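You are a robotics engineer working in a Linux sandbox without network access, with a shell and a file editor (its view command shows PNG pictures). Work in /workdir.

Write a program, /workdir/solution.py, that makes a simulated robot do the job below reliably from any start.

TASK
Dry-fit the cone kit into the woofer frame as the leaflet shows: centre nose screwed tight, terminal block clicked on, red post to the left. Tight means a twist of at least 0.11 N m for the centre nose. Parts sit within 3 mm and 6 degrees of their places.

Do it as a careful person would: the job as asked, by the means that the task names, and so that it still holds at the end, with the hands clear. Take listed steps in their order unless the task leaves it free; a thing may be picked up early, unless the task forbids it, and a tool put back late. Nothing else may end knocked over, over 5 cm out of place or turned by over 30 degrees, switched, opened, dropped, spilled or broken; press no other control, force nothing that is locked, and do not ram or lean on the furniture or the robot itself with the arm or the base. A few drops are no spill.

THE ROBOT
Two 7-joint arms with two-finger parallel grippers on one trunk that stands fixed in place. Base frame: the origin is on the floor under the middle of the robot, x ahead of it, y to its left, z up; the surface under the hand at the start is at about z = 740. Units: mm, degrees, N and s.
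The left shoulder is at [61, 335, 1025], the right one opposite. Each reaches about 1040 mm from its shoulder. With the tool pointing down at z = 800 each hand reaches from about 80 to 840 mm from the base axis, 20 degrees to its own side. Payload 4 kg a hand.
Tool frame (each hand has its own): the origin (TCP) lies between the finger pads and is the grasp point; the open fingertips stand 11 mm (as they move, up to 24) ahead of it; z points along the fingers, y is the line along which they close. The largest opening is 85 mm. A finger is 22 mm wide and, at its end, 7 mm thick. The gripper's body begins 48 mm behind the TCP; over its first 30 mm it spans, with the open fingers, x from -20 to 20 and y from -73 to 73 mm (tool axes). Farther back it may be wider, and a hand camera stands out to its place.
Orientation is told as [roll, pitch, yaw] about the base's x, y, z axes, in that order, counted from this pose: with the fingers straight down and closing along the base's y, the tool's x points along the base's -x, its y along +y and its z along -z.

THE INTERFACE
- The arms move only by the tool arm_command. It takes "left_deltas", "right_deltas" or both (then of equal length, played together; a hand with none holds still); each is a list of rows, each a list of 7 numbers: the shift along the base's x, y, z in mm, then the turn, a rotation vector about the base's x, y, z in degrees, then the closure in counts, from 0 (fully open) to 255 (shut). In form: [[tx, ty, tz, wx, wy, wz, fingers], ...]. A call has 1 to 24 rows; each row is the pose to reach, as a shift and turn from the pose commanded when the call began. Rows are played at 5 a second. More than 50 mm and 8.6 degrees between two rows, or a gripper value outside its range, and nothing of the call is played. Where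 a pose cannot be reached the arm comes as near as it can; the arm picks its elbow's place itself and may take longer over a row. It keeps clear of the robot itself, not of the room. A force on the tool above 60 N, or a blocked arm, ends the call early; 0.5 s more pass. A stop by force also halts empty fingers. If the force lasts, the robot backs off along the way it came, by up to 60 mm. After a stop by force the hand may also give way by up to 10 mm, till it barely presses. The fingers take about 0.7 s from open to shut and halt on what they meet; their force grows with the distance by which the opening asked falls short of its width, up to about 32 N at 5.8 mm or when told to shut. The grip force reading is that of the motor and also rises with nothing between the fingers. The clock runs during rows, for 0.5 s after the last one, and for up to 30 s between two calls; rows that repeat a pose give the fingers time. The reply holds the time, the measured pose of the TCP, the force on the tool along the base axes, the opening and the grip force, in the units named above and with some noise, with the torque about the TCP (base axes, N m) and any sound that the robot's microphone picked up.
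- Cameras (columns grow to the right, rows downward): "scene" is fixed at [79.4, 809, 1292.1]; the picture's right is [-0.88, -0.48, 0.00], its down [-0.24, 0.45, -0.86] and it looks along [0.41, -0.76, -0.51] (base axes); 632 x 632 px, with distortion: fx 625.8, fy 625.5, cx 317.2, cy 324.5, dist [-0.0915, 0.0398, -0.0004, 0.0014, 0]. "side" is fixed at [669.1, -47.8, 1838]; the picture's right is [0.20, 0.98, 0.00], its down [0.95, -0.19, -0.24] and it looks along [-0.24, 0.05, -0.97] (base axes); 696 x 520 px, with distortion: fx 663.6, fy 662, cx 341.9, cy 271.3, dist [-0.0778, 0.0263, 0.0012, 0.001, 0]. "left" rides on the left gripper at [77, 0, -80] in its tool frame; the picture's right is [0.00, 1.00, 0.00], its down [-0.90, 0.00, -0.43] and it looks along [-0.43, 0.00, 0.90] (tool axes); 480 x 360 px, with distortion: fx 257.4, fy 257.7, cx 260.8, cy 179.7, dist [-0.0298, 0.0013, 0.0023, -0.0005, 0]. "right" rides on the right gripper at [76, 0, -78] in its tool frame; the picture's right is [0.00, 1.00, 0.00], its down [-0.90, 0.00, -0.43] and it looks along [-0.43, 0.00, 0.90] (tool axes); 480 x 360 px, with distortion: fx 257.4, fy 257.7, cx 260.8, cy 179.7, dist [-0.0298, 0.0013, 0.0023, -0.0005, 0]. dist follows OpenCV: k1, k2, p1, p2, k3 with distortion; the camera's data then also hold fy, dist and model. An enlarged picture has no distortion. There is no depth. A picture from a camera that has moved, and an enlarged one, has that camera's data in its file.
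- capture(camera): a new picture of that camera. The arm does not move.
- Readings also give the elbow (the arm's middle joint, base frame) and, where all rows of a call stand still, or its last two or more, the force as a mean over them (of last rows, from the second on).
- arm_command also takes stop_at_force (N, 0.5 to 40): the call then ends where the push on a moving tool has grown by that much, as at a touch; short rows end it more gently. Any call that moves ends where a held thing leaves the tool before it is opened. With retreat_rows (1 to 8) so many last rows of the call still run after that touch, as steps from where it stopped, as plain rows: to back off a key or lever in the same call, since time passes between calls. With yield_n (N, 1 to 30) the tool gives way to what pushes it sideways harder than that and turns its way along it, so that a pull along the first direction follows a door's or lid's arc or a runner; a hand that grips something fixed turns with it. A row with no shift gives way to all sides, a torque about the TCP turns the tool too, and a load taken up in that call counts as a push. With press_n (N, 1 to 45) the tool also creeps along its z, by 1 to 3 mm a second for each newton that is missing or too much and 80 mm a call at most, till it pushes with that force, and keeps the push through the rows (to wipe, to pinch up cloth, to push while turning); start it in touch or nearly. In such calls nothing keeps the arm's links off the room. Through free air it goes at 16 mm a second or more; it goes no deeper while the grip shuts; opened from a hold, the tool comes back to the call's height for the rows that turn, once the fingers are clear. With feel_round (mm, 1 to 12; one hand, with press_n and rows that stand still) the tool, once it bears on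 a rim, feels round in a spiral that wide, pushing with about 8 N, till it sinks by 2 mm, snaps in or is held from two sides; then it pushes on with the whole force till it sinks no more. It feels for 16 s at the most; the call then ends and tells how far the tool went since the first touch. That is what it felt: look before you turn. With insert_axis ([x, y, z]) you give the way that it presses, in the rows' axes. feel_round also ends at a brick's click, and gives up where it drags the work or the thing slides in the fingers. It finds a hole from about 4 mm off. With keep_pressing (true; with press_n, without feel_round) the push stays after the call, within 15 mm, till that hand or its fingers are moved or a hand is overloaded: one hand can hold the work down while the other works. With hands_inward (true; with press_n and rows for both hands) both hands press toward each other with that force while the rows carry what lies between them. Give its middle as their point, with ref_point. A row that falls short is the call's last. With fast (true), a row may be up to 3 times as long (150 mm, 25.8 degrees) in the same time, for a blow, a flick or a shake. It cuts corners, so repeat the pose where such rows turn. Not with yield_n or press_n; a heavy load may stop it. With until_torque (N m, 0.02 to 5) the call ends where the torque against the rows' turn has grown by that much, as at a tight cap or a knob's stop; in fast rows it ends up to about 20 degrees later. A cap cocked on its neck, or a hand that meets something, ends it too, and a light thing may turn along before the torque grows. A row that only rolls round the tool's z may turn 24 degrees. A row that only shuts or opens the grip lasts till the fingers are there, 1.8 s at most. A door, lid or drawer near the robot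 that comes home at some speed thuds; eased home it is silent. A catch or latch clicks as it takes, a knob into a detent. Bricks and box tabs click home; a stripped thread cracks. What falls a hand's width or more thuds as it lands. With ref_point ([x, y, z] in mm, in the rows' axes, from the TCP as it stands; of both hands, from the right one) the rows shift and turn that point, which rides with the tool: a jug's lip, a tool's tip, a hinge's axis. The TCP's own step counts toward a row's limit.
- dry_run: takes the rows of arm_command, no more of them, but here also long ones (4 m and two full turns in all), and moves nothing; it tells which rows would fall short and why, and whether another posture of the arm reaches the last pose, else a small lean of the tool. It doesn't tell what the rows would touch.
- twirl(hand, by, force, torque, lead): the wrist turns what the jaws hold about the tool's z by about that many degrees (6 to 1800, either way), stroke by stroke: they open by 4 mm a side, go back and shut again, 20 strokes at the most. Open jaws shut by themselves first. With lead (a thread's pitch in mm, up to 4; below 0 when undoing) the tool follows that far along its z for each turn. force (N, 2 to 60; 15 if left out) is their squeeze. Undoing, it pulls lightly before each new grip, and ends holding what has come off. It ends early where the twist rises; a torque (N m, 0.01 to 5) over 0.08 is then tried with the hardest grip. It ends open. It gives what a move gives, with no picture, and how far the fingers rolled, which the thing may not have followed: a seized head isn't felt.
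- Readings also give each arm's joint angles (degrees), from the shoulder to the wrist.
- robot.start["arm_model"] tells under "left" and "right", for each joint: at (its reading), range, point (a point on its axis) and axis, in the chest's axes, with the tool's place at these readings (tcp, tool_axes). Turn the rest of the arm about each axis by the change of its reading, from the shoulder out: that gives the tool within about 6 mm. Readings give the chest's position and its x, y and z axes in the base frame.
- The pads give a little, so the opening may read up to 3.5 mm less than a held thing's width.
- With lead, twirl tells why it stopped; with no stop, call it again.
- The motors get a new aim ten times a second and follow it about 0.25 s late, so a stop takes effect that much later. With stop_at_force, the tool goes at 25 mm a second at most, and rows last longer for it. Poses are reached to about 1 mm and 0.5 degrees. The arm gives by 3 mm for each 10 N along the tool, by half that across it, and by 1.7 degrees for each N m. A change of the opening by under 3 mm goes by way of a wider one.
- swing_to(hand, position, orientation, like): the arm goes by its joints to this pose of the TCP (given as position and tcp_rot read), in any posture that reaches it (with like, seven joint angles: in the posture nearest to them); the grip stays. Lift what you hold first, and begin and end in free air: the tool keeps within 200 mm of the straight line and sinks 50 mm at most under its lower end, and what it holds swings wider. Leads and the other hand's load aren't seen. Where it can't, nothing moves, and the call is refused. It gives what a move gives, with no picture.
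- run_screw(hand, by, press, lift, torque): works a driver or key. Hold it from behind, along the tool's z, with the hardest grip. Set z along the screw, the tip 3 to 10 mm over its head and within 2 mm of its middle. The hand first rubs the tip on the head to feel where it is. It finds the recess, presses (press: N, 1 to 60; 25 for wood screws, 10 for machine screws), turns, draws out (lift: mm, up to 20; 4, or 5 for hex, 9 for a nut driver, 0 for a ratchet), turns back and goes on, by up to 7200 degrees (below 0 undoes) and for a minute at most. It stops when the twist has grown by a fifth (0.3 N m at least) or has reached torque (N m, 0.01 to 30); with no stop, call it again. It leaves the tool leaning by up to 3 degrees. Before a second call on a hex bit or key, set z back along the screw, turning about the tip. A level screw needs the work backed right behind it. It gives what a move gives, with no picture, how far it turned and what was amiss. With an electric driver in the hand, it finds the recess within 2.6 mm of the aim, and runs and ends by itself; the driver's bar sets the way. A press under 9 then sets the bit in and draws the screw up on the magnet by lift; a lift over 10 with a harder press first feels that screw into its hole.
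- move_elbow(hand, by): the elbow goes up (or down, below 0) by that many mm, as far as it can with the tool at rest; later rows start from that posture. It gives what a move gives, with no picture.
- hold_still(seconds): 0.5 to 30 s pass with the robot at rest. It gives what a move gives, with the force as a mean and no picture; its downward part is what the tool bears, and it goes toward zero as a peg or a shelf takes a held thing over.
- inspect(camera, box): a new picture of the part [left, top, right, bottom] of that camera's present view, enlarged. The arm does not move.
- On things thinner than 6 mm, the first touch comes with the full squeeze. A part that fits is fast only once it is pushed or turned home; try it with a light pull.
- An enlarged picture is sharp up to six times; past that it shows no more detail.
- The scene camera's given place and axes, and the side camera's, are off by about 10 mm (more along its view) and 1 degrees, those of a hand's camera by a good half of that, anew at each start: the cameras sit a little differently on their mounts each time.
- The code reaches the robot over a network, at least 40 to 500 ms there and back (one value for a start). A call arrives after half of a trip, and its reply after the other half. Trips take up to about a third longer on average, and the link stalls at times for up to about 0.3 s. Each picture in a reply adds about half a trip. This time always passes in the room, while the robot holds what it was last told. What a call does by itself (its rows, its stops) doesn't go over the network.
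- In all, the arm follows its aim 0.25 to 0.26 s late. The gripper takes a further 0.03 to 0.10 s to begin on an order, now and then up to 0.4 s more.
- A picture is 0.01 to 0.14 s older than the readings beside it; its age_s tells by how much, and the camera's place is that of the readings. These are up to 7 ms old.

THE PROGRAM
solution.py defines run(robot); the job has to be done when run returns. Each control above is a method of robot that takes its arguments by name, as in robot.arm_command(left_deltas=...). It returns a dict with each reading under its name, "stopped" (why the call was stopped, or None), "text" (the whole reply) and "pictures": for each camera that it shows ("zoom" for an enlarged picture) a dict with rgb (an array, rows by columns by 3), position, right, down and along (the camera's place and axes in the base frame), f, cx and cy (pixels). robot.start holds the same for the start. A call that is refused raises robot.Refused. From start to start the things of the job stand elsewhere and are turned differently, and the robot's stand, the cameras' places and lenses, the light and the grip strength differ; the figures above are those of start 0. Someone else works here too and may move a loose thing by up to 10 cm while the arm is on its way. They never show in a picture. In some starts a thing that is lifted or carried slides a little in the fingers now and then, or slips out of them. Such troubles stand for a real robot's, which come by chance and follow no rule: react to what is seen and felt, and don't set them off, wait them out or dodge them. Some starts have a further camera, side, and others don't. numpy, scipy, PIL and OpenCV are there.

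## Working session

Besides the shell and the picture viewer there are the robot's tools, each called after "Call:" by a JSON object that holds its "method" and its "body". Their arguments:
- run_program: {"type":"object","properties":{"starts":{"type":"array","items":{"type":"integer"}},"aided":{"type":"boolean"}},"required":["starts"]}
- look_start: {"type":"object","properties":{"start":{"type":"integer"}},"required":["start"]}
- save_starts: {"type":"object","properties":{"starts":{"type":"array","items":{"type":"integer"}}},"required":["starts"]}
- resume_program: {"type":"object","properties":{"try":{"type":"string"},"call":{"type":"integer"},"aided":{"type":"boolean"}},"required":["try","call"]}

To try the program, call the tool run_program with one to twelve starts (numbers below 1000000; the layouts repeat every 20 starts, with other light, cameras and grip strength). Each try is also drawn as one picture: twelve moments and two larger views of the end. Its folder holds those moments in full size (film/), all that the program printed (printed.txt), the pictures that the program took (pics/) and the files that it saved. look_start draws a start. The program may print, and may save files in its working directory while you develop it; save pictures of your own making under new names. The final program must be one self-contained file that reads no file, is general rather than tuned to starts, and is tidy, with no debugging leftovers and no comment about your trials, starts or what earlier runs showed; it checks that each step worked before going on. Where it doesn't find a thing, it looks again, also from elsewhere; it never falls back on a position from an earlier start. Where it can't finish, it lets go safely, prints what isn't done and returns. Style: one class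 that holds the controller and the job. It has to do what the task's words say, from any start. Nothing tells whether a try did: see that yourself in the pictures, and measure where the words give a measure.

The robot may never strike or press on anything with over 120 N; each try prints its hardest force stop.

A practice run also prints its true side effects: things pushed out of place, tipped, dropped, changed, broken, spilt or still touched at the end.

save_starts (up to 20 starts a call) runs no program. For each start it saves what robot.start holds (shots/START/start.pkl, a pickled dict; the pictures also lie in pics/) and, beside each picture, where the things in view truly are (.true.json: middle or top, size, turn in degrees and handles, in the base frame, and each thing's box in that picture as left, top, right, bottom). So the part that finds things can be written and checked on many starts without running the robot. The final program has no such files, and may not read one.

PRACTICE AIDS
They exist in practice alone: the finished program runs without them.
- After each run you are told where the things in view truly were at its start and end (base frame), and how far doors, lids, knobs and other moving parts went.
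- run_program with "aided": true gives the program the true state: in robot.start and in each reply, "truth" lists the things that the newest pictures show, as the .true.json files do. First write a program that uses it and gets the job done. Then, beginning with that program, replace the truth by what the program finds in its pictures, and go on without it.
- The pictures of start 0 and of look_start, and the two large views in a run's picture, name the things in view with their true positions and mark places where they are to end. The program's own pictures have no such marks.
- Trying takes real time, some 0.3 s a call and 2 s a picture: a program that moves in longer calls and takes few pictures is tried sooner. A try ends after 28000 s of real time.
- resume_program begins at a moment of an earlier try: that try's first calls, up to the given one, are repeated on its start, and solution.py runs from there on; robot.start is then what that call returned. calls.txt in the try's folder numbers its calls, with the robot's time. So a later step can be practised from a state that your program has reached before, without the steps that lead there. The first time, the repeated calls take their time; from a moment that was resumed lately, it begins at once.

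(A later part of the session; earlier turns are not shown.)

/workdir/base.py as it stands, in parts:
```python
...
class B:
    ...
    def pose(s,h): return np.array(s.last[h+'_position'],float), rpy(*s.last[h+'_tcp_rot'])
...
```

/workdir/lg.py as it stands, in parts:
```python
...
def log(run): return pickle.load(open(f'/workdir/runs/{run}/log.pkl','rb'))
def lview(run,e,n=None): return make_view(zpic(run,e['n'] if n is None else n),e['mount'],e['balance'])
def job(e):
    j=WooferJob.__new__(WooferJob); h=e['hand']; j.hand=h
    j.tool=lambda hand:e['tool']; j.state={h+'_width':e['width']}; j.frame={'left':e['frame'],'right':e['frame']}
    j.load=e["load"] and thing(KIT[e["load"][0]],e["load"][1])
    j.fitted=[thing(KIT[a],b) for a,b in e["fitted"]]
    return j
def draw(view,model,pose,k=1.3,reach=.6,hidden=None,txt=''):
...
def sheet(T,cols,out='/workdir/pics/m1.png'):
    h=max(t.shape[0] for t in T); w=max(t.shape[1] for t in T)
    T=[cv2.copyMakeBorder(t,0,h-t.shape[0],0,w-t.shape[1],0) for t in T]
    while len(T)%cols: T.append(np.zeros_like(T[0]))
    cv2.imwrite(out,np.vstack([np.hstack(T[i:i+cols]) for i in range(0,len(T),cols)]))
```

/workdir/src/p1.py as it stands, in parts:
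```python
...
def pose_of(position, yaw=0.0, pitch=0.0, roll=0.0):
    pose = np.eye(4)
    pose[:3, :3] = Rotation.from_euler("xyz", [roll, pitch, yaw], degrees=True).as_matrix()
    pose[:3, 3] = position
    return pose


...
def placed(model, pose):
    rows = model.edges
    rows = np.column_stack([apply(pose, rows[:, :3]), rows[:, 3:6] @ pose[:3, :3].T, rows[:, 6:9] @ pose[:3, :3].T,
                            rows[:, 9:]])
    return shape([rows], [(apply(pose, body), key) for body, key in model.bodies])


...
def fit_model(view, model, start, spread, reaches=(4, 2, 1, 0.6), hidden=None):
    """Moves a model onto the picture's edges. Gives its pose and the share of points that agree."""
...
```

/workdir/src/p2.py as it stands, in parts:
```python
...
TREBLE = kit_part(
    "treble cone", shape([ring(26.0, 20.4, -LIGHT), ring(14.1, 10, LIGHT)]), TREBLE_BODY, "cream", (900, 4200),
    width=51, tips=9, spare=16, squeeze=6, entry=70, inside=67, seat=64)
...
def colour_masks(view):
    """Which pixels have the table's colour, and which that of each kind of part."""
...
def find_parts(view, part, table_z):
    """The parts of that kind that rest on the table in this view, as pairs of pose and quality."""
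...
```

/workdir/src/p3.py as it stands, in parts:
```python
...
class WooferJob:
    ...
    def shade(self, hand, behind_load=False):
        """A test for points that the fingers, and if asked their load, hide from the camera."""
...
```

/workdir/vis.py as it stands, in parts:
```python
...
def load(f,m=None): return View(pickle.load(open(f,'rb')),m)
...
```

View /workdir/pics/m1.png

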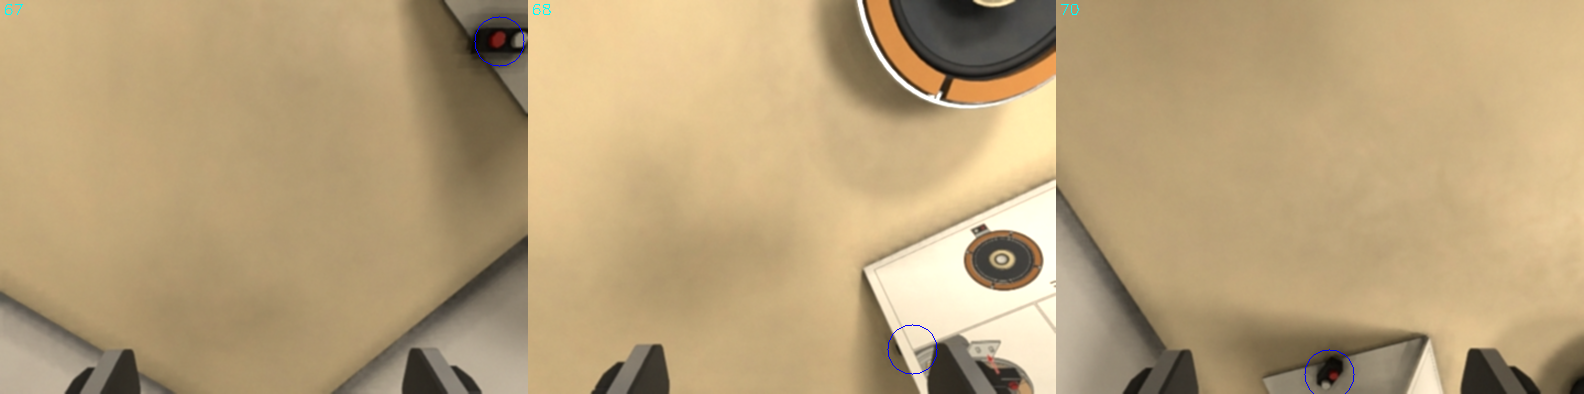

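```bash
cd /workdir && grep -B3 "not held" runs/018_start3/printed.txt runs/018_start30/printed.txt | cut -c1-200; grep -B22 "set down" runs/018_start3/printed.txt | cut -c1-160; echo; grep -h -A2 -E "^(voice|spider|woofer|treble|centre)" runs/018_*/printed.txt | grep -E "^(voice|spider|woofer|treble|centre)|hand" | awk '/^[a-z]/{n=$1;next}{printf "%s %s %s | ", n,$2,$3}' | fold -w 220; cat > t2.py <<'E'
from lg import *
T=[]
for run,ns in (('018_start3',(35,36,37)),('018_start30',(18,19))):
  for e in log(run):
    if e['n'] in ns:
        v=lview(run,e); j=job(e)
        if e['tag']=='hand': T.append(draw(v,placed(j.load.part.model,j.load.pose),e['tool'],k=1.1,hidden=j.shade(e['hand']),txt=str(e['n'])))
        else: T.append(draw(v,None,None,k=1.1,txt=str(e['n'])))
sheet(T,3)
E
python t2.py
```

```text
runs/018_start3/printed.txt-   => (True, True) 200.1 [('woofer', 531, 11, 803, -17, 0)] [-421.  154.]
runs/018_start3/printed.txt-treble cone right t 211.6 at [ 529. -119.  793.  -90.    0.    0.] grip [  0.   0.  30. -90.   0.   0.] room 21 look q0.95 [ 0.8 -1.5] #35
runs/018_start3/printed.txt-   hand 50.4 q0.45 [-1.6  0.9] -0.0 ['true [ 2. -1.  0.] tilt 0'] #36
runs/018_start3/printed.txt:   not held 50.4 16.9
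--
runs/018_start30/printed.txt-LOOSE 81.6 [('woofer', 540, 256, 1.0), ('treble', 634, -257, 1.0), ('gasket', 458, -232, 1.0), ('gasket', 604, -430, 0.98), ('termin', 534, -322, 0.97), ('voice ', 498, 67
runs/018_start30/printed.txt-voice coil left t 93.6 at [499.  68. 833.  75.   0.  -0.] grip [ 0.  0. 58. 75.  0.  0.] room 12 look q0.62 [-0.   0.9] #18
runs/018_start30/printed.txt-   hand 25.6 q0.44 [-0.1  1.3] 0.0 ['true [ 0. -2. -0.] tilt 0'] #19
runs/018_start30/printed.txt:   not held 25.6 30.8
   frame q0.87 [-0.5  0.1] 0.2 yaw -255 #53
   probe [0. 0.] [0.5, 0.2, 0.3, 64.9] 51.0 
   lower [-0.1, 0.2, 0.3, 64.3] 51.0 
   check treble q0.99 [0.2 0.2] -0.0 True frame q0.76 [ 0.2 -0.6] 0.0 #54
   => (True, True) 302.2 [('treble', 530, 10, 814, -12, 0)] [-421.  154.]
   ELBOW right 304.2 [ 233.9  -76.4 1311.2] 27 [250.4, -107.1, 1325.4] [-0.8 -0.6  0.5  0.1 -0.1 -0. ] None
centre nose right t 309.4 at [ 595. -237.  817. -270.    0.    0.] grip [ 0.  0. 39. 90.  0.  0.] room 55 look q0.79 [ 0.1 -0.3] #55
   hand 22.9 q0.91 [-0.1 -0.4] 0.0 ['true [ 1.  0. -0.] tilt 0'] #56
   hand 22.9 q0.81 [-5.2  0.2] 0.0 ['true [5. 0. 0.] tilt 0'] #57
   frame q0.92 [-0.2  0.5] 0.2 yaw -270 #58
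   probe [0. 0.] [-0.1, 0.1, 0.1, 84.0] 22.9 
   probe [ 0.8 -0.8] [0.6, -0.8, 0.1, 84.0] 22.9 
   probe [1.  0.8] [1.0, 1.0, 0.2, 84.1] 22.9 
   probe [-1.  -0.8] [-1.0, 0.5, 0.1, 83.9] 22.9 
   probe [-0.8 -1. ] [-1.3, -1.0, -0.3, 84.0] 22.9 
   probe [-0.2  1.5] [-0.1, 1.2, -0.3, 84.1] 22.9 
   probe [ 1.5 -0.2] [1.4, -0.1, 0.2, 84.0] 22.9 
   probe [-0.2 -1.5] [-0.2, -1.1, 0.2, 84.0] 22.9 
   probe [-2.   0.2] [-2.2, 0.4, -0.2, 84.1] 22.9 
   probe [-1.   1.8] [-1.3, 2.0, -0.2, 83.8] 22.9 
   probe [ 0.8 -2. ] [0.3, -2.0, -0.2, 83.8] 22.9 
   probe [0.5 2. ] [1.0, 1.8, -0.2, 84.0] 22.9 
   set down [377. 135. 740.] 0.0 [array([-0., -5., 39., 90.,  0.,  0.])] 355.9

voice 26.4 q0.89 | voice 25.7 q0.69 | spider 33.0 q0.86 | spider 33.0 q0.81 | woofer 32.5 q0.86 | woofer 32.5 q0.86 | treble 51.8 q0.93 | treble 51.8 q0.88 | centre 22.4 q0.90 | centre 22.3 q0.98 | voice 25.9 q0.95 | voi
ce 25.9 q0.98 | spider 32.5 q0.88 | spider 32.5 q0.88 | woofer 32.8 q1.00 | woofer 32.8 q0.79 | treble 51.0 q0.98 | treble 51.0 q0.91 | centre 22.5 q0.94 | centre 22.5 q0.92 | voice 25.5 q0.90 | voice 25.5 q0.93 | spider
 32.8 q0.74 | spider 32.8 q0.68 | woofer 33.0 q0.77 | woofer 33.0 q0.91 | treble 50.2 q0.94 | treble 50.2 q0.96 | centre 22.7 q0.97 | centre 22.7 q0.90 | voice 26.3 q0.95 | voice 26.3 q1.00 | spider 32.9 q0.83 | spider 3
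2.9 q0.73 | woofer 33.0 q1.00 | woofer 33.0 q0.84 | treble 50.4 q0.45 | treble 51.0 q0.95 | treble 51.0 q0.84 | centre 22.9 q0.91 | centre 22.9 q0.81 | centre 23.0 q0.95 | centre 23.0 q0.88 | voice 25.6 q0.44 | voice 25.
5 q0.92 | voice 25.5 q0.92 | spider 32.3 q0.84 | spider 32.3 q0.82 | woofer 32.6 q1.00 | woofer 32.6 q0.84 | treble 50.5 q0.96 | treble 50.5 q0.94 | centre 22.9 q0.91 | centre 22.9 q0.93 | voice 26.2 q0.93 | voice 26.2 q
0.97 | spider 32.3 q0.81 | spider 32.3 q0.81 | woofer 32.4 q0.79 | woofer 32.4 q0.88 | treble 51.3 q0.96 | treble 51.3 q0.98 | centre 22.9 q0.93 | centre 22.3 q0.92 | voice 25.0 q0.98 | voice 25.0 q1.00 | spider 32.2 q0.
82 | spider 32.2 q0.80 | woofer 31.8 q0.81 | woofer 31.8 q0.86 | treble 49.3 q0.93 | treble 49.3 q0.90 | centre 23.0 q0.97 | centre 23.0 q0.95 | voice 26.3 q0.93 | voice 26.3 q0.98 | spider 32.0 q0.79 | spider 32.0 q0.72
 | woofer 31.8 q1.00 | woofer 31.8 q0.72 | treble 50.5 q0.94 | treble 50.5 q0.94 | centre 22.6 q0.96 | centre 22.6 q0.90 | 
```

View /workdir/pics/m1.png

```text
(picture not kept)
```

```bash
cd /workdir && cat > t2.py <<'E'
from lg import *
T=[]
run='018_start3'
for e in log(run):
    if e['n']==57:
        v=lview(run,e); j=job(e); m=placed(j.load.part.model,j.load.pose); h=j.shade(e['hand'])
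        for s in (0,2,4,5,6,8):
            p,q=fit_model(v,m,e['tool']@pose_of([s,0,0]),[2,2,0,0,0,0],(2,1,.6),h); print(s,(np.linalg.inv(e['tool'])@p)[:2,3],round(q,2))
            if s in (0,5): T.append(draw(v,m,p,k=1.1,hidden=h,txt=f'{s} {q:.2f}'))
    if e['n'] in (37,38,40):
        v=lview(run,e); k=colour_masks(v)
        print(e['n'],'scale',v.focal[0]/(v.pose[2,3]-740),[(p[:2,3],q) for p,q in find_parts(v,TREBLE,740)])
        T.append(cv2.resize(cv2.merge([k['cream']*255,k['table']*120,k['cream']*255]),None,fx=1.1,fy=1.1))
sheet(T,3)
E
python t2.py
```

```text
37 scale 0.99569968450253 []
38 scale 0.9954163961256257 []
40 scale 0.9962894694534938 []
0 [ 0.2  -0.25] 0.75
2 [ 0.2  -0.25] 0.75
4 [ 2.8 -0.4] 0.73
5 [ 3.67 -0.57] 0.71
6 [ 7.73 -0.61] 0.73
8 [ 8.52 -0.12] 0.69
```

View /workdir/pics/m1.png

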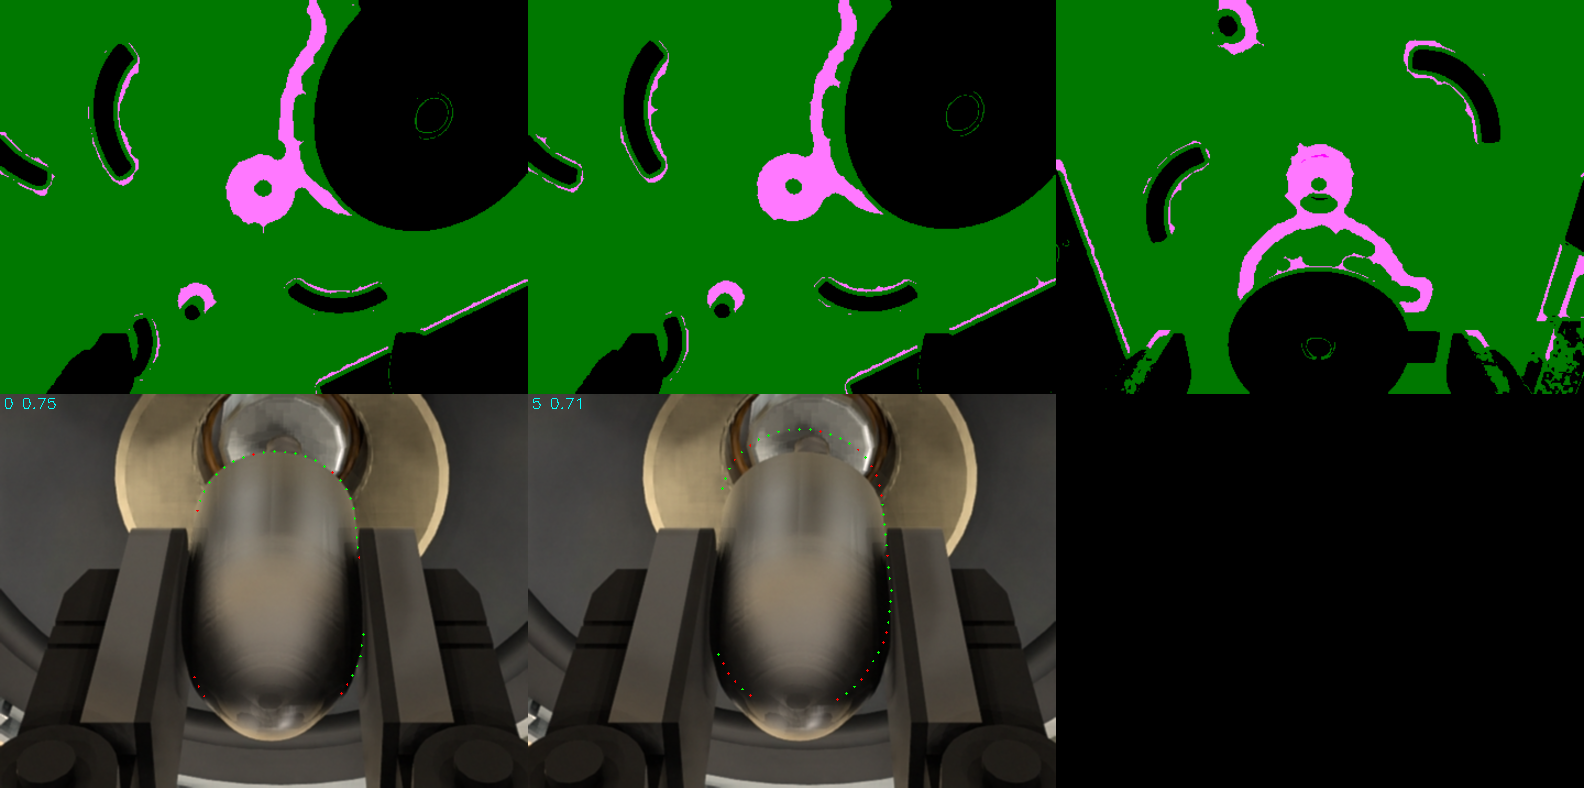

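```bash
cd /workdir && mkdir -p src_018 && cp src/* src_018/ 2>/dev/null; ls; wc -l src/*.py; cat build.sh; cat ed.py
```

```text
ab.sh
base.py
build.sh
cal0.npy
cal0L.npy
cal0R.npy
cal1.py
cal2.py
cal3.py
dbg.py
ed.py
lay.py
lg.py
mont.py
o2.py
o3.py
o4.py
ov.py
pics
prof.py
refine.py
runs
shots
solution.py
src
src_015
src_016
src_017
src_018
start0
sv.py
t1.py
t2.py
t3.py
t_cal.py
t_find.py
tools.py
vis.py
   334 src/a_vision.py
   216 src/b_proto.py
   278 src/p1.py
   257 src/p2.py
   853 src/p3.py
    12 src/r1.py
     5 src/res0.py
    65 src/x_drop.py
    27 src/x_peck.py
  2047 total
#!/bin/bash
# build.sh [final]
cd /workdir
if [ "$1" = final ]; then cat src/p1.py src/p2.py src/p3.py | grep -v '#D$' > solution.py; else cat src/p1.py src/p2.py src/p3.py > solution.py; fi
python -m pyflakes solution.py 2>/dev/null; python -c "import solution"; wc -l solution.py
def sub(path, old, new):
    s=open(path).read()
    assert s.count(old)==1, (s.count(old), path, old)
    open(path,'w').write(s.replace(old,new))
def between(path, a, b, new):
    s=open(path).read()
    assert s.count(a)==1, (s.count(a), a)
    i=s.index(a); j=s.index(b,i+1)
    open(path,'w').write(s[:i]+new+s[j:])
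p1,p2,p3='/workdir/src/p1.py','/workdir/src/p2.py','/workdir/src/p3.py'
```

```bash
cd /workdir && cat src/p1.py
```

```text
"""Dry-fits the cone kit into the woofer frame, in the order of the leaflet.

Lengths are mm, angles degrees. A pose is a 4 x 4 matrix; a part's origin is the middle of its foot.
"""
from types import SimpleNamespace

import cv2
import numpy as np
from scipy.ndimage import gaussian_filter, gaussian_filter1d
from scipy.spatial.transform import Rotation

TABLE_Z = 740.0
TABLE_RGB = np.array([200.0, 172.0, 128.0])
UP = np.array([0.0, 0.0, 1.0])
TOOL_DOWN = np.diag([-1.0, 1.0, -1.0])
CAMERA_IN_TOOL = np.array([77.0, 0.0, -80.0])

# Colour keys: weights of red, green and blue.
LIGHT = np.array([0.3, 0.4, 0.3])
WARM = np.array([1.0, 0.0, -1.0])       # zero for any grey
ORANGE = np.array([0.7, 0.0, -1.1])     # zero for the table, in light or shade
RED = np.array([0.9, -1.0, 0.0])
ANY = np.zeros(3)                       # any change of colour


# ---------------------------------------------------------------- geometry

def pose_of(position, yaw=0.0, pitch=0.0, roll=0.0):
    pose = np.eye(4)
    pose[:3, :3] = Rotation.from_euler("xyz", [roll, pitch, yaw], degrees=True).as_matrix()
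    pose[:3, 3] = position
    return pose


def tool_pose(position, yaw=0.0, pitch=0.0, roll=0.0):
    pose = pose_of(position, yaw, pitch, roll)
    pose[:3, :3] = pose[:3, :3] @ TOOL_DOWN
    return pose


def apply(pose, points):
    return np.asarray(points, float) @ pose[:3, :3].T + pose[:3, 3]


def nudged(pose, change):
    """The pose shifted by change[:3] and turned by change[3:], both in its own axes."""
    step = np.eye(4)
    step[:3, :3] = cv2.Rodrigues(np.radians(change[3:]))[0]
    step[:3, 3] = change[:3]
    return pose @ step


def shifted(pose, shift):
    return pose_of(shift) @ pose


def yaw_of(pose):
    return np.degrees(np.arctan2(pose[1, 0], pose[0, 0]))


def tilt_of(pose):
    return np.degrees(np.arccos(np.clip(pose[2, 2], -1, 1)))


def wrapped(angle):
    return (angle + 180.0) % 360.0 - 180.0


def heading(angle):
    angle = np.radians(angle)
    return np.stack([np.cos(angle), np.sin(angle), np.zeros_like(angle)], -1)


def norm(vectors):
    return np.linalg.norm(vectors, axis=-1)


# ---------------------------------------------------------------- cameras

def make_view(picture, mount, balance):
    """A picture with its camera. mount corrects the camera's given pose, balance its colour cast."""
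    given = np.eye(4)
    axes = np.array([picture["right"], picture["down"], picture["along"]], float).T
    given[:3, :3] = Rotation.from_matrix(axes).as_matrix()
    given[:3, 3] = picture["position"]
    image = cv2.GaussianBlur(picture["rgb"].astype(np.float32) * np.float32(balance), (0, 0), 0.7)
    return SimpleNamespace(
        image=image, given=given, pose=nudged(given, mount), dist=picture.get("dist"), masks=None,
        focal=np.array([picture["f"], picture.get("fy", picture["f"])]),
        centre=np.array([picture["cx"], picture["cy"]]))


def project(view, points):
    local = (np.asarray(points, float) - view.pose[:3, 3]) @ view.pose[:3, :3]
    flat = local[..., :2] / np.maximum(local[..., 2:], 1e-3)
    if view.dist is not None:
        k1, k2, p1, p2, k3 = view.dist
        x, y = np.clip(flat[..., 0], -2, 2), np.clip(flat[..., 1], -2, 2)
        r = x * x + y * y
        scale = 1 + r * (k1 + r * (k2 + r * k3))
        flat = np.stack([x * scale + 2 * p1 * x * y + p2 * (r + 2 * x * x),
                         y * scale + p1 * (r + 2 * y * y) + 2 * p2 * x * y], -1)
    return flat * view.focal + view.centre


def in_picture(view, pixels, margin=2):
    height, width = view.image.shape[:2]
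    return ((pixels >= margin) & (pixels <= np.array([width, height]) - 1 - margin)).all(-1)


def sample(image, pixels):
    pixels = pixels.astype(np.float32)
    return cv2.remap(image, pixels[..., 0], pixels[..., 1], cv2.INTER_LINEAR,
                     borderMode=cv2.BORDER_REPLICATE)


def pixels_per_mm(view, point):
    return view.focal[0] / ((point - view.pose[:3, 3]) @ view.pose[:3, 2])


def behind(view, points, body):
    """Which points lie within a body's outline in the picture, or within a millimetre of it."""
    corners = cv2.convexHull(np.float32(project(view, body)))[:, 0]
    normals = (np.roll(corners, -1, 0) - corners)[:, ::-1] * [1, -1]
    beyond = ((project(view, points)[:, None] - corners) * normals).sum(2) / norm(normals)
    return beyond.max(1, initial=-np.inf) < 1.0 + pixels_per_mm(view, body.mean(0))


def plan_view(view, middle, half, step):
    """The picture resampled on the level plane through middle: colours, points and what is in view."""
    ticks = np.arange(-half, half + step / 2, step)
    points = np.stack(np.meshgrid(ticks, ticks, [0.0], indexing="ij"), -1)[:, :, 0] + middle
    pixels = project(view, points)
    blur = 0.4 * step * pixels_per_mm(view, middle)
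    image = cv2.GaussianBlur(view.image, (0, 0), blur) if blur > 0.7 else view.image
    return sample(image, pixels), points, in_picture(view, pixels)


# ---------------------------------------------------------------- edge models and their fit

def edge(points, along, outward, key, side=0):
    """Rows of an edge model. The colour key rises across the edge toward outward.

    side 1 (-1) keeps a point only where outward faces toward (away from) the camera.
    """
    columns = [np.broadcast_to(column, points.shape) for column in (points, along, outward, key)]
    return np.column_stack(columns + [np.full(len(points), side)])


def ring(radius, z, key, side=0, span=(0, 360), middle=(0, 0), count=72):
    angles = span[0] + (np.arange(count) + 0.5) / count * (span[1] - span[0])
    return edge(heading(angles) * radius + [*middle, z], heading(angles + 90), heading(angles), key, side)


def line(start, end, key, side=0, count=10):
    """A level edge; outward is to the right of the way from start to end."""
    start, end = np.array(start, float), np.array(end, float)
    along = (end - start) / norm(end - start)
    points = start + np.linspace(0.1, 0.9, count)[:, None] * (end - start)
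    return edge(points, along, np.cross(along, UP), key, side)


def revolved(profile):
    return np.vstack([heading(np.arange(0, 360, 5.0)) * radius + z * UP for radius, z in profile])


def cuboid(low, high, step=8.0):
    ticks = [np.linspace(a, b, int((b - a) / step) + 1 + (b > a)) for a, b in zip(low, high)]
    return np.stack(np.meshgrid(*ticks), -1).reshape(-1, 3)


def shape(edges=(), bodies=(), covers=()):
    """An edge model: fixed edges, the joint outline of bodies with their colour keys, and bodies that hide edges."""
    return SimpleNamespace(edges=np.vstack([np.zeros((0, 13)), *edges]), bodies=bodies, covers=covers)


def placed(model, pose):
    rows = model.edges
    rows = np.column_stack([apply(pose, rows[:, :3]), rows[:, 3:6] @ pose[:3, :3].T, rows[:, 6:9] @ pose[:3, :3].T,
                            rows[:, 9:]])
    return shape([rows], [(apply(pose, body), key) for body, key in model.bodies])


def outline(view, pose, body, key, count=72):
    """The edge model of a convex body's silhouette."""
    pixels = project(view, apply(pose, body))
    loop = cv2.convexHull(pixels.astype(np.float32), returnPoints=False)[:, 0]
    loop = np.append(loop, loop[0])
    run = np.append(0, np.cumsum(norm(np.diff(pixels[loop], axis=0))))
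    marks = (np.arange(count)[:, None] + [0.0, 0.5, 1.0]) / count * run[-1]
    before, points, after = np.stack([np.interp(marks, run, body[loop, k]) for k in range(3)], -1).swapaxes(0, 1)
    along = (after - before) / norm(after - before)[:, None]
    outward = np.cross(along, points - apply(np.linalg.inv(pose), view.pose[:3, 3]))
    outward *= (np.sign((outward * (points - body.mean(0))).sum(1)) / norm(outward))[:, None]
    return edge(points, along, outward, key)


def match_edges(view, model, pose, reach, hidden=None):
    """Pairs the model's points with the picture's edges up to reach mm away."""
    rows = model.edges
    for body, key in model.bodies:
        rim = outline(view, pose, body, key)
        for other in (other for other, _ in model.bodies if other is not body):
            rim = rim[~behind(view, apply(pose, rim[:, :3]), apply(pose, other))]
        rows = np.vstack([rows, rim])
    eye = apply(np.linalg.inv(pose), view.pose[:3, 3])
    rows = rows[rows[:, 12] * ((eye - rows[:, :3]) * rows[:, 6:9]).sum(1) >= 0]
    world = apply(pose, rows[:, :3])
    keep = in_picture(view, project(view, world), 4)
    for body in model.covers:
        keep &= ~behind(view, world, apply(pose, body))
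    if hidden is not None:
        keep &= ~hidden(view, world)
    rows = rows[keep]
    if len(rows) < 8:
        return None
    pixels = project(view, world[keep])
    along = project(view, apply(pose, rows[:, :3] + 0.1 * rows[:, 3:6])) - pixels
    outward = project(view, apply(pose, rows[:, :3] + 0.1 * rows[:, 6:9])) - pixels
    normals = along[:, ::-1] * [1, -1]
    normals *= (np.sign((normals * outward).sum(1)) / (norm(normals) + 1e-9))[:, None]
    scale = pixels_per_mm(view, pose[:3, 3])
    span = max(reach * scale, 1.5)
    steps = np.arange(-np.ceil(span) - 4, np.ceil(span) + 4.1, 0.5)
    colours = sample(view.image, pixels[:, None] + steps[None, :, None] * normals[:, None])
    change = 2 * gaussian_filter1d(colours, 1.6, axis=1, order=1)
    keys = rows[:, None, 9:12]
    slope = np.where(keys.any(2), (change * keys).sum(2), norm(change))
    peak = (slope >= np.roll(slope, 1, 1)) & (slope >= np.roll(slope, -1, 1)) & (abs(steps) <= span)
    merit = np.where(peak, slope * np.exp(-0.5 * (steps / span) ** 2), 0)
    index = np.arange(len(rows))
    best = np.clip(merit.argmax(1), 1, len(steps) - 2)
    low, top, high = (slope[index, best + k] for k in (-1, 0, 1))
    offset = steps[best] + 0.5 * np.clip(0.5 * (low - high) / (low - 2 * top + high - 1e-9), -0.5, 0.5)
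    return SimpleNamespace(view=view, points=rows[:, :3], normals=normals, scale=scale,
                           found=merit[index, best] > 1.0, pixels=pixels + offset[:, None] * normals)


def misfit(match, pose):
    """How far, in pixels, each model point lies from its edge."""
    gaps = ((project(match.view, apply(pose, match.points)) - match.pixels) * match.normals).sum(1)
    return gaps[match.found]


def robust_solve(residuals, values, spread, softness, rounds=4):
    """Gauss-Newton with Cauchy weights. spread is each value's prior about zero; 0 holds it."""
    values = values.copy()
    free = np.flatnonzero(spread)
    for _ in range(rounds):
        gaps = residuals(values)
        slopes = np.stack([(residuals(values + 0.01 * np.eye(len(values))[k]) - gaps) / 0.01 for k in free], 1)
        weighted = slopes.T / (1 + (gaps / softness) ** 2) / softness ** 2
        prior = 1 / spread[free] ** 2
        values[free] -= np.linalg.solve(weighted @ slopes + np.diag(prior), weighted @ gaps + prior * values[free])
    return values


def fit_model(view, model, start, spread, reaches=(4, 2, 1, 0.6), hidden=None):
    """Moves a model onto the picture's edges. Gives its pose and the share of points that agree."""
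    change, spread = np.zeros(6), np.array(spread, float)
    for reach in reaches:
        match = match_edges(view, model, nudged(start, change), reach, hidden)
        if match is None or match.found.sum() < 8:
            return start, 0.0
        change = robust_solve(lambda c: misfit(match, nudged(start, c)), change, spread,
                              max(0.5, 0.25 * reach * match.scale))
    pose = nudged(start, change)
    return pose, (abs(misfit(match, pose)) < max(0.8, 0.35 * match.scale)).sum() / len(match.points)


def round_about(pose, radius):
    return [pose, *(shifted(pose, radius * way) for way in heading(np.arange(0, 360, 60.0)))]


def best_fit(view, model, starts, spread, reaches=(4, 2, 1, 0.6), hidden=None):
    return max((fit_model(view, model, start, spread, reaches, hidden) for start in starts), key=lambda fit: fit[1])
```

```bash
cd /workdir && cat src/p2.py
```

```text
# ---------------------------------------------------------------- the frame, the leaflet and the kit

RIM_RADIUS, RIM_Z, POST_Z = 79.0, 78.0, 84.0
PIN_RADIUS, TAB_Z = 96.0, 71.5
ARC_INNER, ARC_OUTER, ARC_HALF_ANGLE = 64.2, 75.7, 42.0
ARC_MIDDLE = (ARC_INNER + ARC_OUTER) / 2
LEAFLET_HALF_WIDTH, LEAFLET_SLOPE = 210.0, np.array([193.0, 0.0, 265.0])


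def frame_shape(empty):
    """The frame, with its tab toward -x."""
    corners = [(-80, 16.8, TAB_Z), (-105, 16.8, TAB_Z), (-105, -16.8, TAB_Z), (-80, -16.8, TAB_Z)]
    edges = [ring(RIM_RADIUS, z, WARM, side, (-165, 165), count=160) for z, side in ((RIM_Z, -1), (73, 1))]
    for start, end in zip(corners, corners[1:]):
        edges += [line(start, end, WARM, -1, 16), line(start - 2 * UP, end - 2 * UP, WARM, 1, 16)]
    for angle in range(0, 360, 60) if empty else ():
        window = (angle + 11, angle + 49)
        edges += [ring(63.15, 71, -WARM, -1, window, count=14), ring(63.15, 73.3, -WARM, 1, window, count=14)]
    return shape(edges)


def arc_shape():
    """A gasket, bulging toward +x; the origin is under the middle of its strip."""
    edges, span, middle = [], (-ARC_HALF_ANGLE + 1, ARC_HALF_ANGLE - 1), (-ARC_MIDDLE, 0)
    for z, side in ((9.6, -1), (0, 1)):
        edges += [ring(ARC_OUTER, z, -ORANGE, side, span, middle, 30),
                  ring(ARC_INNER, z, ORANGE, -side, span, middle, 30)]
        for angle, radii in ((ARC_HALF_ANGLE, (ARC_OUTER, ARC_INNER)), (-ARC_HALF_ANGLE, (ARC_INNER, ARC_OUTER))):
            edges.append(line(*(heading(angle) * radius + [*middle, z] for radius in radii), -ORANGE, side, 14))
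    return shape(edges)


def block_shape():
    """The terminal block, with its red post toward +y."""
    edges = []
    for z, post_z, side in ((15.6, 20.3, -1), (0, 16.3, 1)):
        corners = [(7.8, -15.7, z), (7.8, 15.7, z), (-7.8, 15.7, z), (-7.8, -15.7, z), (7.8, -15.7, z)]
        edges += [line(start, end, LIGHT, side) for start, end in zip(corners, corners[1:])]
        edges += [ring(4.5, post_z, -RED, side, middle=(0, 8), count=36),
                  ring(4.5, post_z, -LIGHT, side, middle=(0, -8), count=36)]
    return shape(edges)


def kit_part(name, model, body, colour, area, **measures):
    """A part: its edge model, points on its surface, the test for its colour and its area seen from above.

    Among the measures, width is what the fingers grip, tips their height over the foot and spare their
    extra opening. closing, for a part that is not round, is the bearing along which they close.
    entry, inside and seat are the foot's heights where it meets the work, where it has surely gone in and
    where it rests; play is how far off it still goes in. trust weighs its model against others.
    """
    defaults = {"closing": None, "squeeze": 7.0, "play": 0.8, "trust": 1.0, "righted": None, "fitted_model": model,
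                "height": body[:, 2].max(), "radius": norm(body[:, :2]).max()}
    return SimpleNamespace(name=name, model=model, body=body, colour=colour, area=area, **{**defaults, **measures})


def fallen(part, model, hold, area, width, yaw=0.0, pitch=90.0, trust=0.9):
    """A part that has fallen over: turned by yaw, then tipped toward +x by pitch.

    Its origin is under the point hold mm from its foot. righted is its pose when tipped back about that point,
    by a quarter turn at most.
    """
    def resting(tip):
        turned = pose_of([0, 0, 0], pitch=tip) @ pose_of([0, 0, -hold], yaw)
        return shifted(turned, -apply(turned, part.body)[:, 2].min() * UP)

    rest = resting(pitch)
    return kit_part(part.name, placed(model, rest), apply(rest, part.body), part.colour, area, width=width, tips=3,
                    spare=16, closing=90, trust=trust, righted=resting(max(pitch - 90, 0)) @ np.linalg.inv(rest))


EMPTY_FRAME, FRAME, ARC_SHAPE = frame_shape(True), frame_shape(False), arc_shape()
FRAME_BODY = np.vstack([revolved([(RIM_RADIUS, RIM_Z), (RIM_RADIUS, 70), (60, 50), (45, 30), (45, 10), (5, POST_Z)]),
                        cuboid((-105, -17, 70), (-79, 17, 78))])
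COIL_BODY = revolved([(13.9, 0), (13.9, 12), (13.3, 35), (13.3, 46), (13.3, 57.3)])
NOSE_BODY = revolved([(11.3, 0), (11.3, 23), (10.6, 28), (8.6, 33), (5.2, 38), (1.4, 41)])
TREBLE_BODY = revolved([(15.3, 0), (15.3, 10), (26, 20.4)])
BLOCK_BOX = cuboid((-7.8, -15.7, 0), (7.8, 15.7, 15.6))
RED_POST, BLACK_POST = (revolved([(4.5, 15.6), (4.5, 20.3)]) + [0, side, 0] for side in (8, -8))
WINDING = heading(np.linspace(125, 235, 24)) * 13.6 + 12 * UP

COIL = kit_part(
    "voice coil", shape([ring(11.9, 57.3, LIGHT)], [(COIL_BODY, -ORANGE)]), COIL_BODY, "orange", (400, 2400),
    fitted_model=shape([ring(11.3, 57.3, WARM), ring(13.3, 57.3, -WARM, -1)]),
    width=26.6, tips=34, spare=16, entry=71, inside=66, seat=12)
SPIDER = kit_part(
    "spider ring", shape([ring(14.3, 11.6, LIGHT), ring(16.5, 11.6, -LIGHT)],
                         [(revolved([(36, 0), (36, 2.4)]), -ORANGE)]),
    revolved([(36, 0), (36, 2.4), (16.5, 11.6)]), "yellow", (1800, 5500),
    width=32.6, tips=5, spare=14, entry=70, inside=66, seat=36)
WOOFER = kit_part(
    "woofer cone", shape([], [(revolved([(71.8, 25.6), (71.8, 27.1)]), LIGHT)]),
    revolved([(16.3, 0), (72, 25), (72, 26.5), (58, 30)]), "black", (9000, 21000),
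    width=32.8, tips=10.5, spare=7, entry=70, inside=66, seat=48)
TREBLE = kit_part(
    "treble cone", shape([ring(26.0, 20.4, -LIGHT), ring(14.1, 10, LIGHT)]), TREBLE_BODY, "cream", (900, 4200),
    width=51, tips=9, spare=16, squeeze=6, entry=70, inside=67, seat=64)
NOSE = kit_part(
    "centre nose", shape([], [(NOSE_BODY, ANY)]), NOSE_BODY, "grey", (90, 1100),
    width=22.4, tips=15, spare=16, entry=84, inside=81, seat=78.2)
ARC = kit_part(
    "gasket arc", ARC_SHAPE, ARC_SHAPE.edges[:, :3], "orange", (800, 2400),
    width=13, tips=4.8, spare=14, closing=0, entry=78, inside=76.3, seat=75, play=1.6)
BLOCK = kit_part(
    "terminal block", block_shape(), np.vstack([BLOCK_BOX, RED_POST[::6], BLACK_POST[::6]]), "red and black",
    (300, 1300), width=31.9, tips=4.5, spare=14, closing=90, entry=78, inside=73, seat=71.3)
NOSE_TIGHT_Z = 72.0

STEPS = [COIL, SPIDER, WOOFER, TREBLE, NOSE, ARC, ARC, ARC, ARC, BLOCK]
KIT = {part.name: part for part in STEPS}
TUMBLED_BLOCK = shape([], [(BLOCK_BOX, LIGHT), (RED_POST, -RED), (BLACK_POST, LIGHT)])
FALLEN = [
    fallen(COIL, shape([edge(WINDING, np.cross(UP, WINDING) / 13.6, UP, LIGHT)], COIL.model.bodies),
           29, (900, 2600), COIL.width),
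    fallen(NOSE, NOSE.model, 15.5, (90, 1300), NOSE.width),
    fallen(TREBLE, shape([], [(TREBLE_BODY, ANY)]), 20, (500, 3500), TREBLE.width, pitch=62),
    *(fallen(BLOCK, TUMBLED_BLOCK, 10, (300, 1300), BLOCK.width, yaw) for yaw in (0, 180)),
    *(fallen(BLOCK, TUMBLED_BLOCK, 10, (200, 1100), 15.9, yaw) for yaw in (90, 270)),
    fallen(BLOCK, TUMBLED_BLOCK, 8, (300, 1300), BLOCK.width, pitch=180, trust=0.75)]


# ---------------------------------------------------------------- finding things

def disc(radius):
    return cv2.getStructuringElement(cv2.MORPH_ELLIPSE, (2 * max(int(round(radius)), 1) + 1,) * 2)


def colour_masks(view):
    """Which pixels have the table's colour, and which that of each kind of part."""
    if view.masks is not None:
        return view.masks
    red, green, blue = np.moveaxis(np.log(view.image + 8), -1, 0)
    warm, ruddy, light = red - blue - 0.42, red - green - 0.145, green - np.log(180)
    scale = view.focal[0] / (view.pose[2, 3] - TABLE_Z)
    table = (abs(warm) < 0.15) & (abs(ruddy) < 0.1) & (light > -1.1)
    smooth = cv2.GaussianBlur(light, (0, 0), max(0.5, 0.5 * scale))
    sharp = np.hypot(*np.gradient(smooth)) * scale > 0.028
    plain = cv2.erode(np.uint8(table), disc(4 * scale)) > 0
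    masks = {
        "orange": (warm > 0.2) & (ruddy > 0.14),
        "yellow": (warm > 0.35) & (ruddy < 0.2 * warm),
        "black": (warm < -0.22) & (light < -0.4),
        "cream": cv2.morphologyEx(np.uint8(sharp & plain), cv2.MORPH_CLOSE, disc(6 * scale)),
        "grey": (cv2.GaussianBlur(warm, (0, 0), scale) < -0.1) & (light > -1.0),
        "red and black": (warm < -0.15) | (ruddy > 0.3) | (light < -1.1),
        "table": table}
    view.masks = {colour: np.uint8(mask) for colour, mask in masks.items()}
    return view.masks


def has_colour(view, part, pose):
    """False for an orange part where nothing at that pose is orange: the frame's edges can match its model."""
    red, green, _ = sample(view.image, project(view, apply(pose, part.body))[None])[0].T
    return part.colour != "orange" or np.mean(red > 1.3 * green + 4) > 0.06


def on_level(view, pixels, z):
    """The points at height z that are seen at these pixels of a picture without distortion."""
    rays = np.append((pixels - view.centre) / view.focal, np.ones_like(pixels[..., :1]), -1) @ view.pose[:3, :3].T
    return view.pose[:3, 3] + rays * (z - view.pose[2, 3]) / rays[..., 2:]


def blobs(view, part, table_z):
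    """The outlines of patches that have the part's colour and size and lie on the table."""
    masks = colour_masks(view)
    scale = view.focal[0] / (view.pose[2, 3] - table_z)
    for contour in cv2.findContours(masks[part.colour], cv2.RETR_LIST, cv2.CHAIN_APPROX_NONE)[0]:
        pixels = contour[:, 0].astype(float)
        if len(pixels) < 8 or cv2.contourArea(contour, True) > 0 or not in_picture(view, pixels).all():
            continue
        points = on_level(view, pixels, table_z + part.height / 2)
        if not part.area[0] < cv2.contourArea(np.float32(points[:, :2])) < part.area[1]:
            continue
        patch = cv2.drawContours(np.zeros_like(masks["table"]), [contour], -1, 1, -1)
        around = cv2.dilate(patch, disc(12 * scale)) > cv2.dilate(patch, disc(4 * scale))
        if masks["table"][around].mean() > 0.55:
            yield points


def find_parts(view, part, table_z):
    """The parts of that kind that rest on the table in this view, as pairs of pose and quality."""
    for points in blobs(view, part, table_z):
        middle, size, turn = cv2.minAreaRect(np.float32(points[:, :2]))
        if part.closing is None:
            starts = round_about(pose_of([*middle, table_z]), 5)
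        else:
            inset = (part.body.min(0) + part.body.max(0)) / 2 * [1, 1, 0]
            turn += 90 * (size[0] > size[1])
            flips = (-15, 0, 15, 165, 180, 195) if part.righted is None else range(0, 360, 18)
            starts = [pose_of([*middle, table_z], turn + flip) @ pose_of(-inset) for flip in flips]
        yield best_fit(view, part.model, starts, [8, 8, 0, 0, 0, 0 if part.closing is None else 10], (5, 3, 1.5, 0.8))


def find_frame(view, middle, half, model, scales=(1.0,), yaws=range(-21, 22, 7)):
    """The frame's pose and quality. Its rim is a band that lacks the table's colour, with table round it."""
    step = 2.0
    colours, points, seen = plan_view(view, middle + RIM_Z * UP, half + 90, step)
    warm = np.log((colours[..., 0] + 8) / (colours[..., 2] + 8)) - 0.42
    table = np.where(seen, np.clip(1.6 - abs(warm) / 0.16, 0, 1), 0.5).astype(np.float32)
    radius = np.hypot(*np.meshgrid(*[np.arange(-100, 101, step)] * 2))
    best, spot = -np.inf, None
    for scale in scales:
        band, outside = ((radius > low * scale) & (radius < high * scale) for low, high in ((70, 78), (80, 87)))
        score = cv2.filter2D(table, -1, np.float32(outside / outside.sum() - band / band.sum()))
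        score[abs(points - middle)[..., :2].max(-1) > half] = -1
        if score.max() > best:
            best, eye = score.max(), view.pose[:3, 3]
            spot = eye + (points[np.unravel_index(score.argmax(), score.shape)] - eye) / scale
    spread = [5, 5, 10 * (len(scales) > 1), 0, 0, 5]
    pose, quality = best_fit(view, model, [pose_of(spot - RIM_Z * UP, yaw) for yaw in yaws], spread)
    return pose, min(quality, best + 0.2)


def find_leaflet(views, frame):
    """The pose of the middle of the leaflet's foot: a grey board behind the frame. None without one."""
    across = np.linspace(-195, 195, 14)[:, None] * [0, 1, 0]
    rising = np.linspace(0.05, 0.3, 5)[:, None] * LEAFLET_SLOPE
    inside, outside = (np.vstack([across + [margin, 0, 0], *(rising + [0, side * (LEAFLET_HALF_WIDTH - margin), 0]
                                                             for side in (1, -1))]) for margin in (6, -6))
    tables = [np.float32(colour_masks(view)["table"]) for view in views]

    def contrast(spots, yaw):
        total, count = 0.0, 1e-6
        for view, table in zip(views, tables):
            first, second = (project(view, spots[:, None] + apply(pose_of([0, 0, 0], yaw), points))
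                             for points in (inside, outside))
            seen = in_picture(view, first) & in_picture(view, second)
            total, count = total + seen * (sample(table, second) - sample(table, first)), count + seen
        return (total / count).mean(1)

    spots = cuboid(frame[:3, 3] + [100, -260, 0], frame[:3, 3] + [380, 260, 0], 6.0)
    scores = {yaw: contrast(spots, yaw) for yaw in range(-12, 13, 2)}
    yaw = max(scores, key=lambda turn: scores[turn].max())
    return pose_of(spots[scores[yaw].argmax()], yaw) if scores[yaw].max() > 0.4 else None


def calibrate(views, sightings):
    """The camera's mount and the frame's pose that explain all views of the empty frame."""
    start = pose_of([*np.mean([pose[:2, 3] for pose in sightings], 0), TABLE_Z], yaw_of(sightings[0]))
    spread = np.array([6, 6, 12, 0.7, 0.7, 0.7, 30, 30, 3, 0, 0, 10])
    values = np.zeros(12)
    matches = [match_edges(view, EMPTY_FRAME, pose, 1.5) for view, pose in zip(views, sightings)]

    def residuals(trial):
        for view in views:
            view.pose = nudged(view.given, trial[:6])
        return np.concatenate([misfit(match, nudged(start, trial[6:])) for match in matches])

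    for softness in (30, 3):
        values = robust_solve(residuals, values, spread, softness)
    for reach in (2, 1, 1, 1):
        if reach == 1 and abs(values[8]) < 3.5:
            values[8] = spread[8] = 0       # the views tell the table's height less well than it is known
        residuals(values)
        matches = [match_edges(view, EMPTY_FRAME, nudged(start, values[6:]), reach) for view in views]
        values = robust_solve(residuals, values, spread, 0.5)
    return values[:6], nudged(start, values[6:]), np.median(abs(residuals(values)))
```

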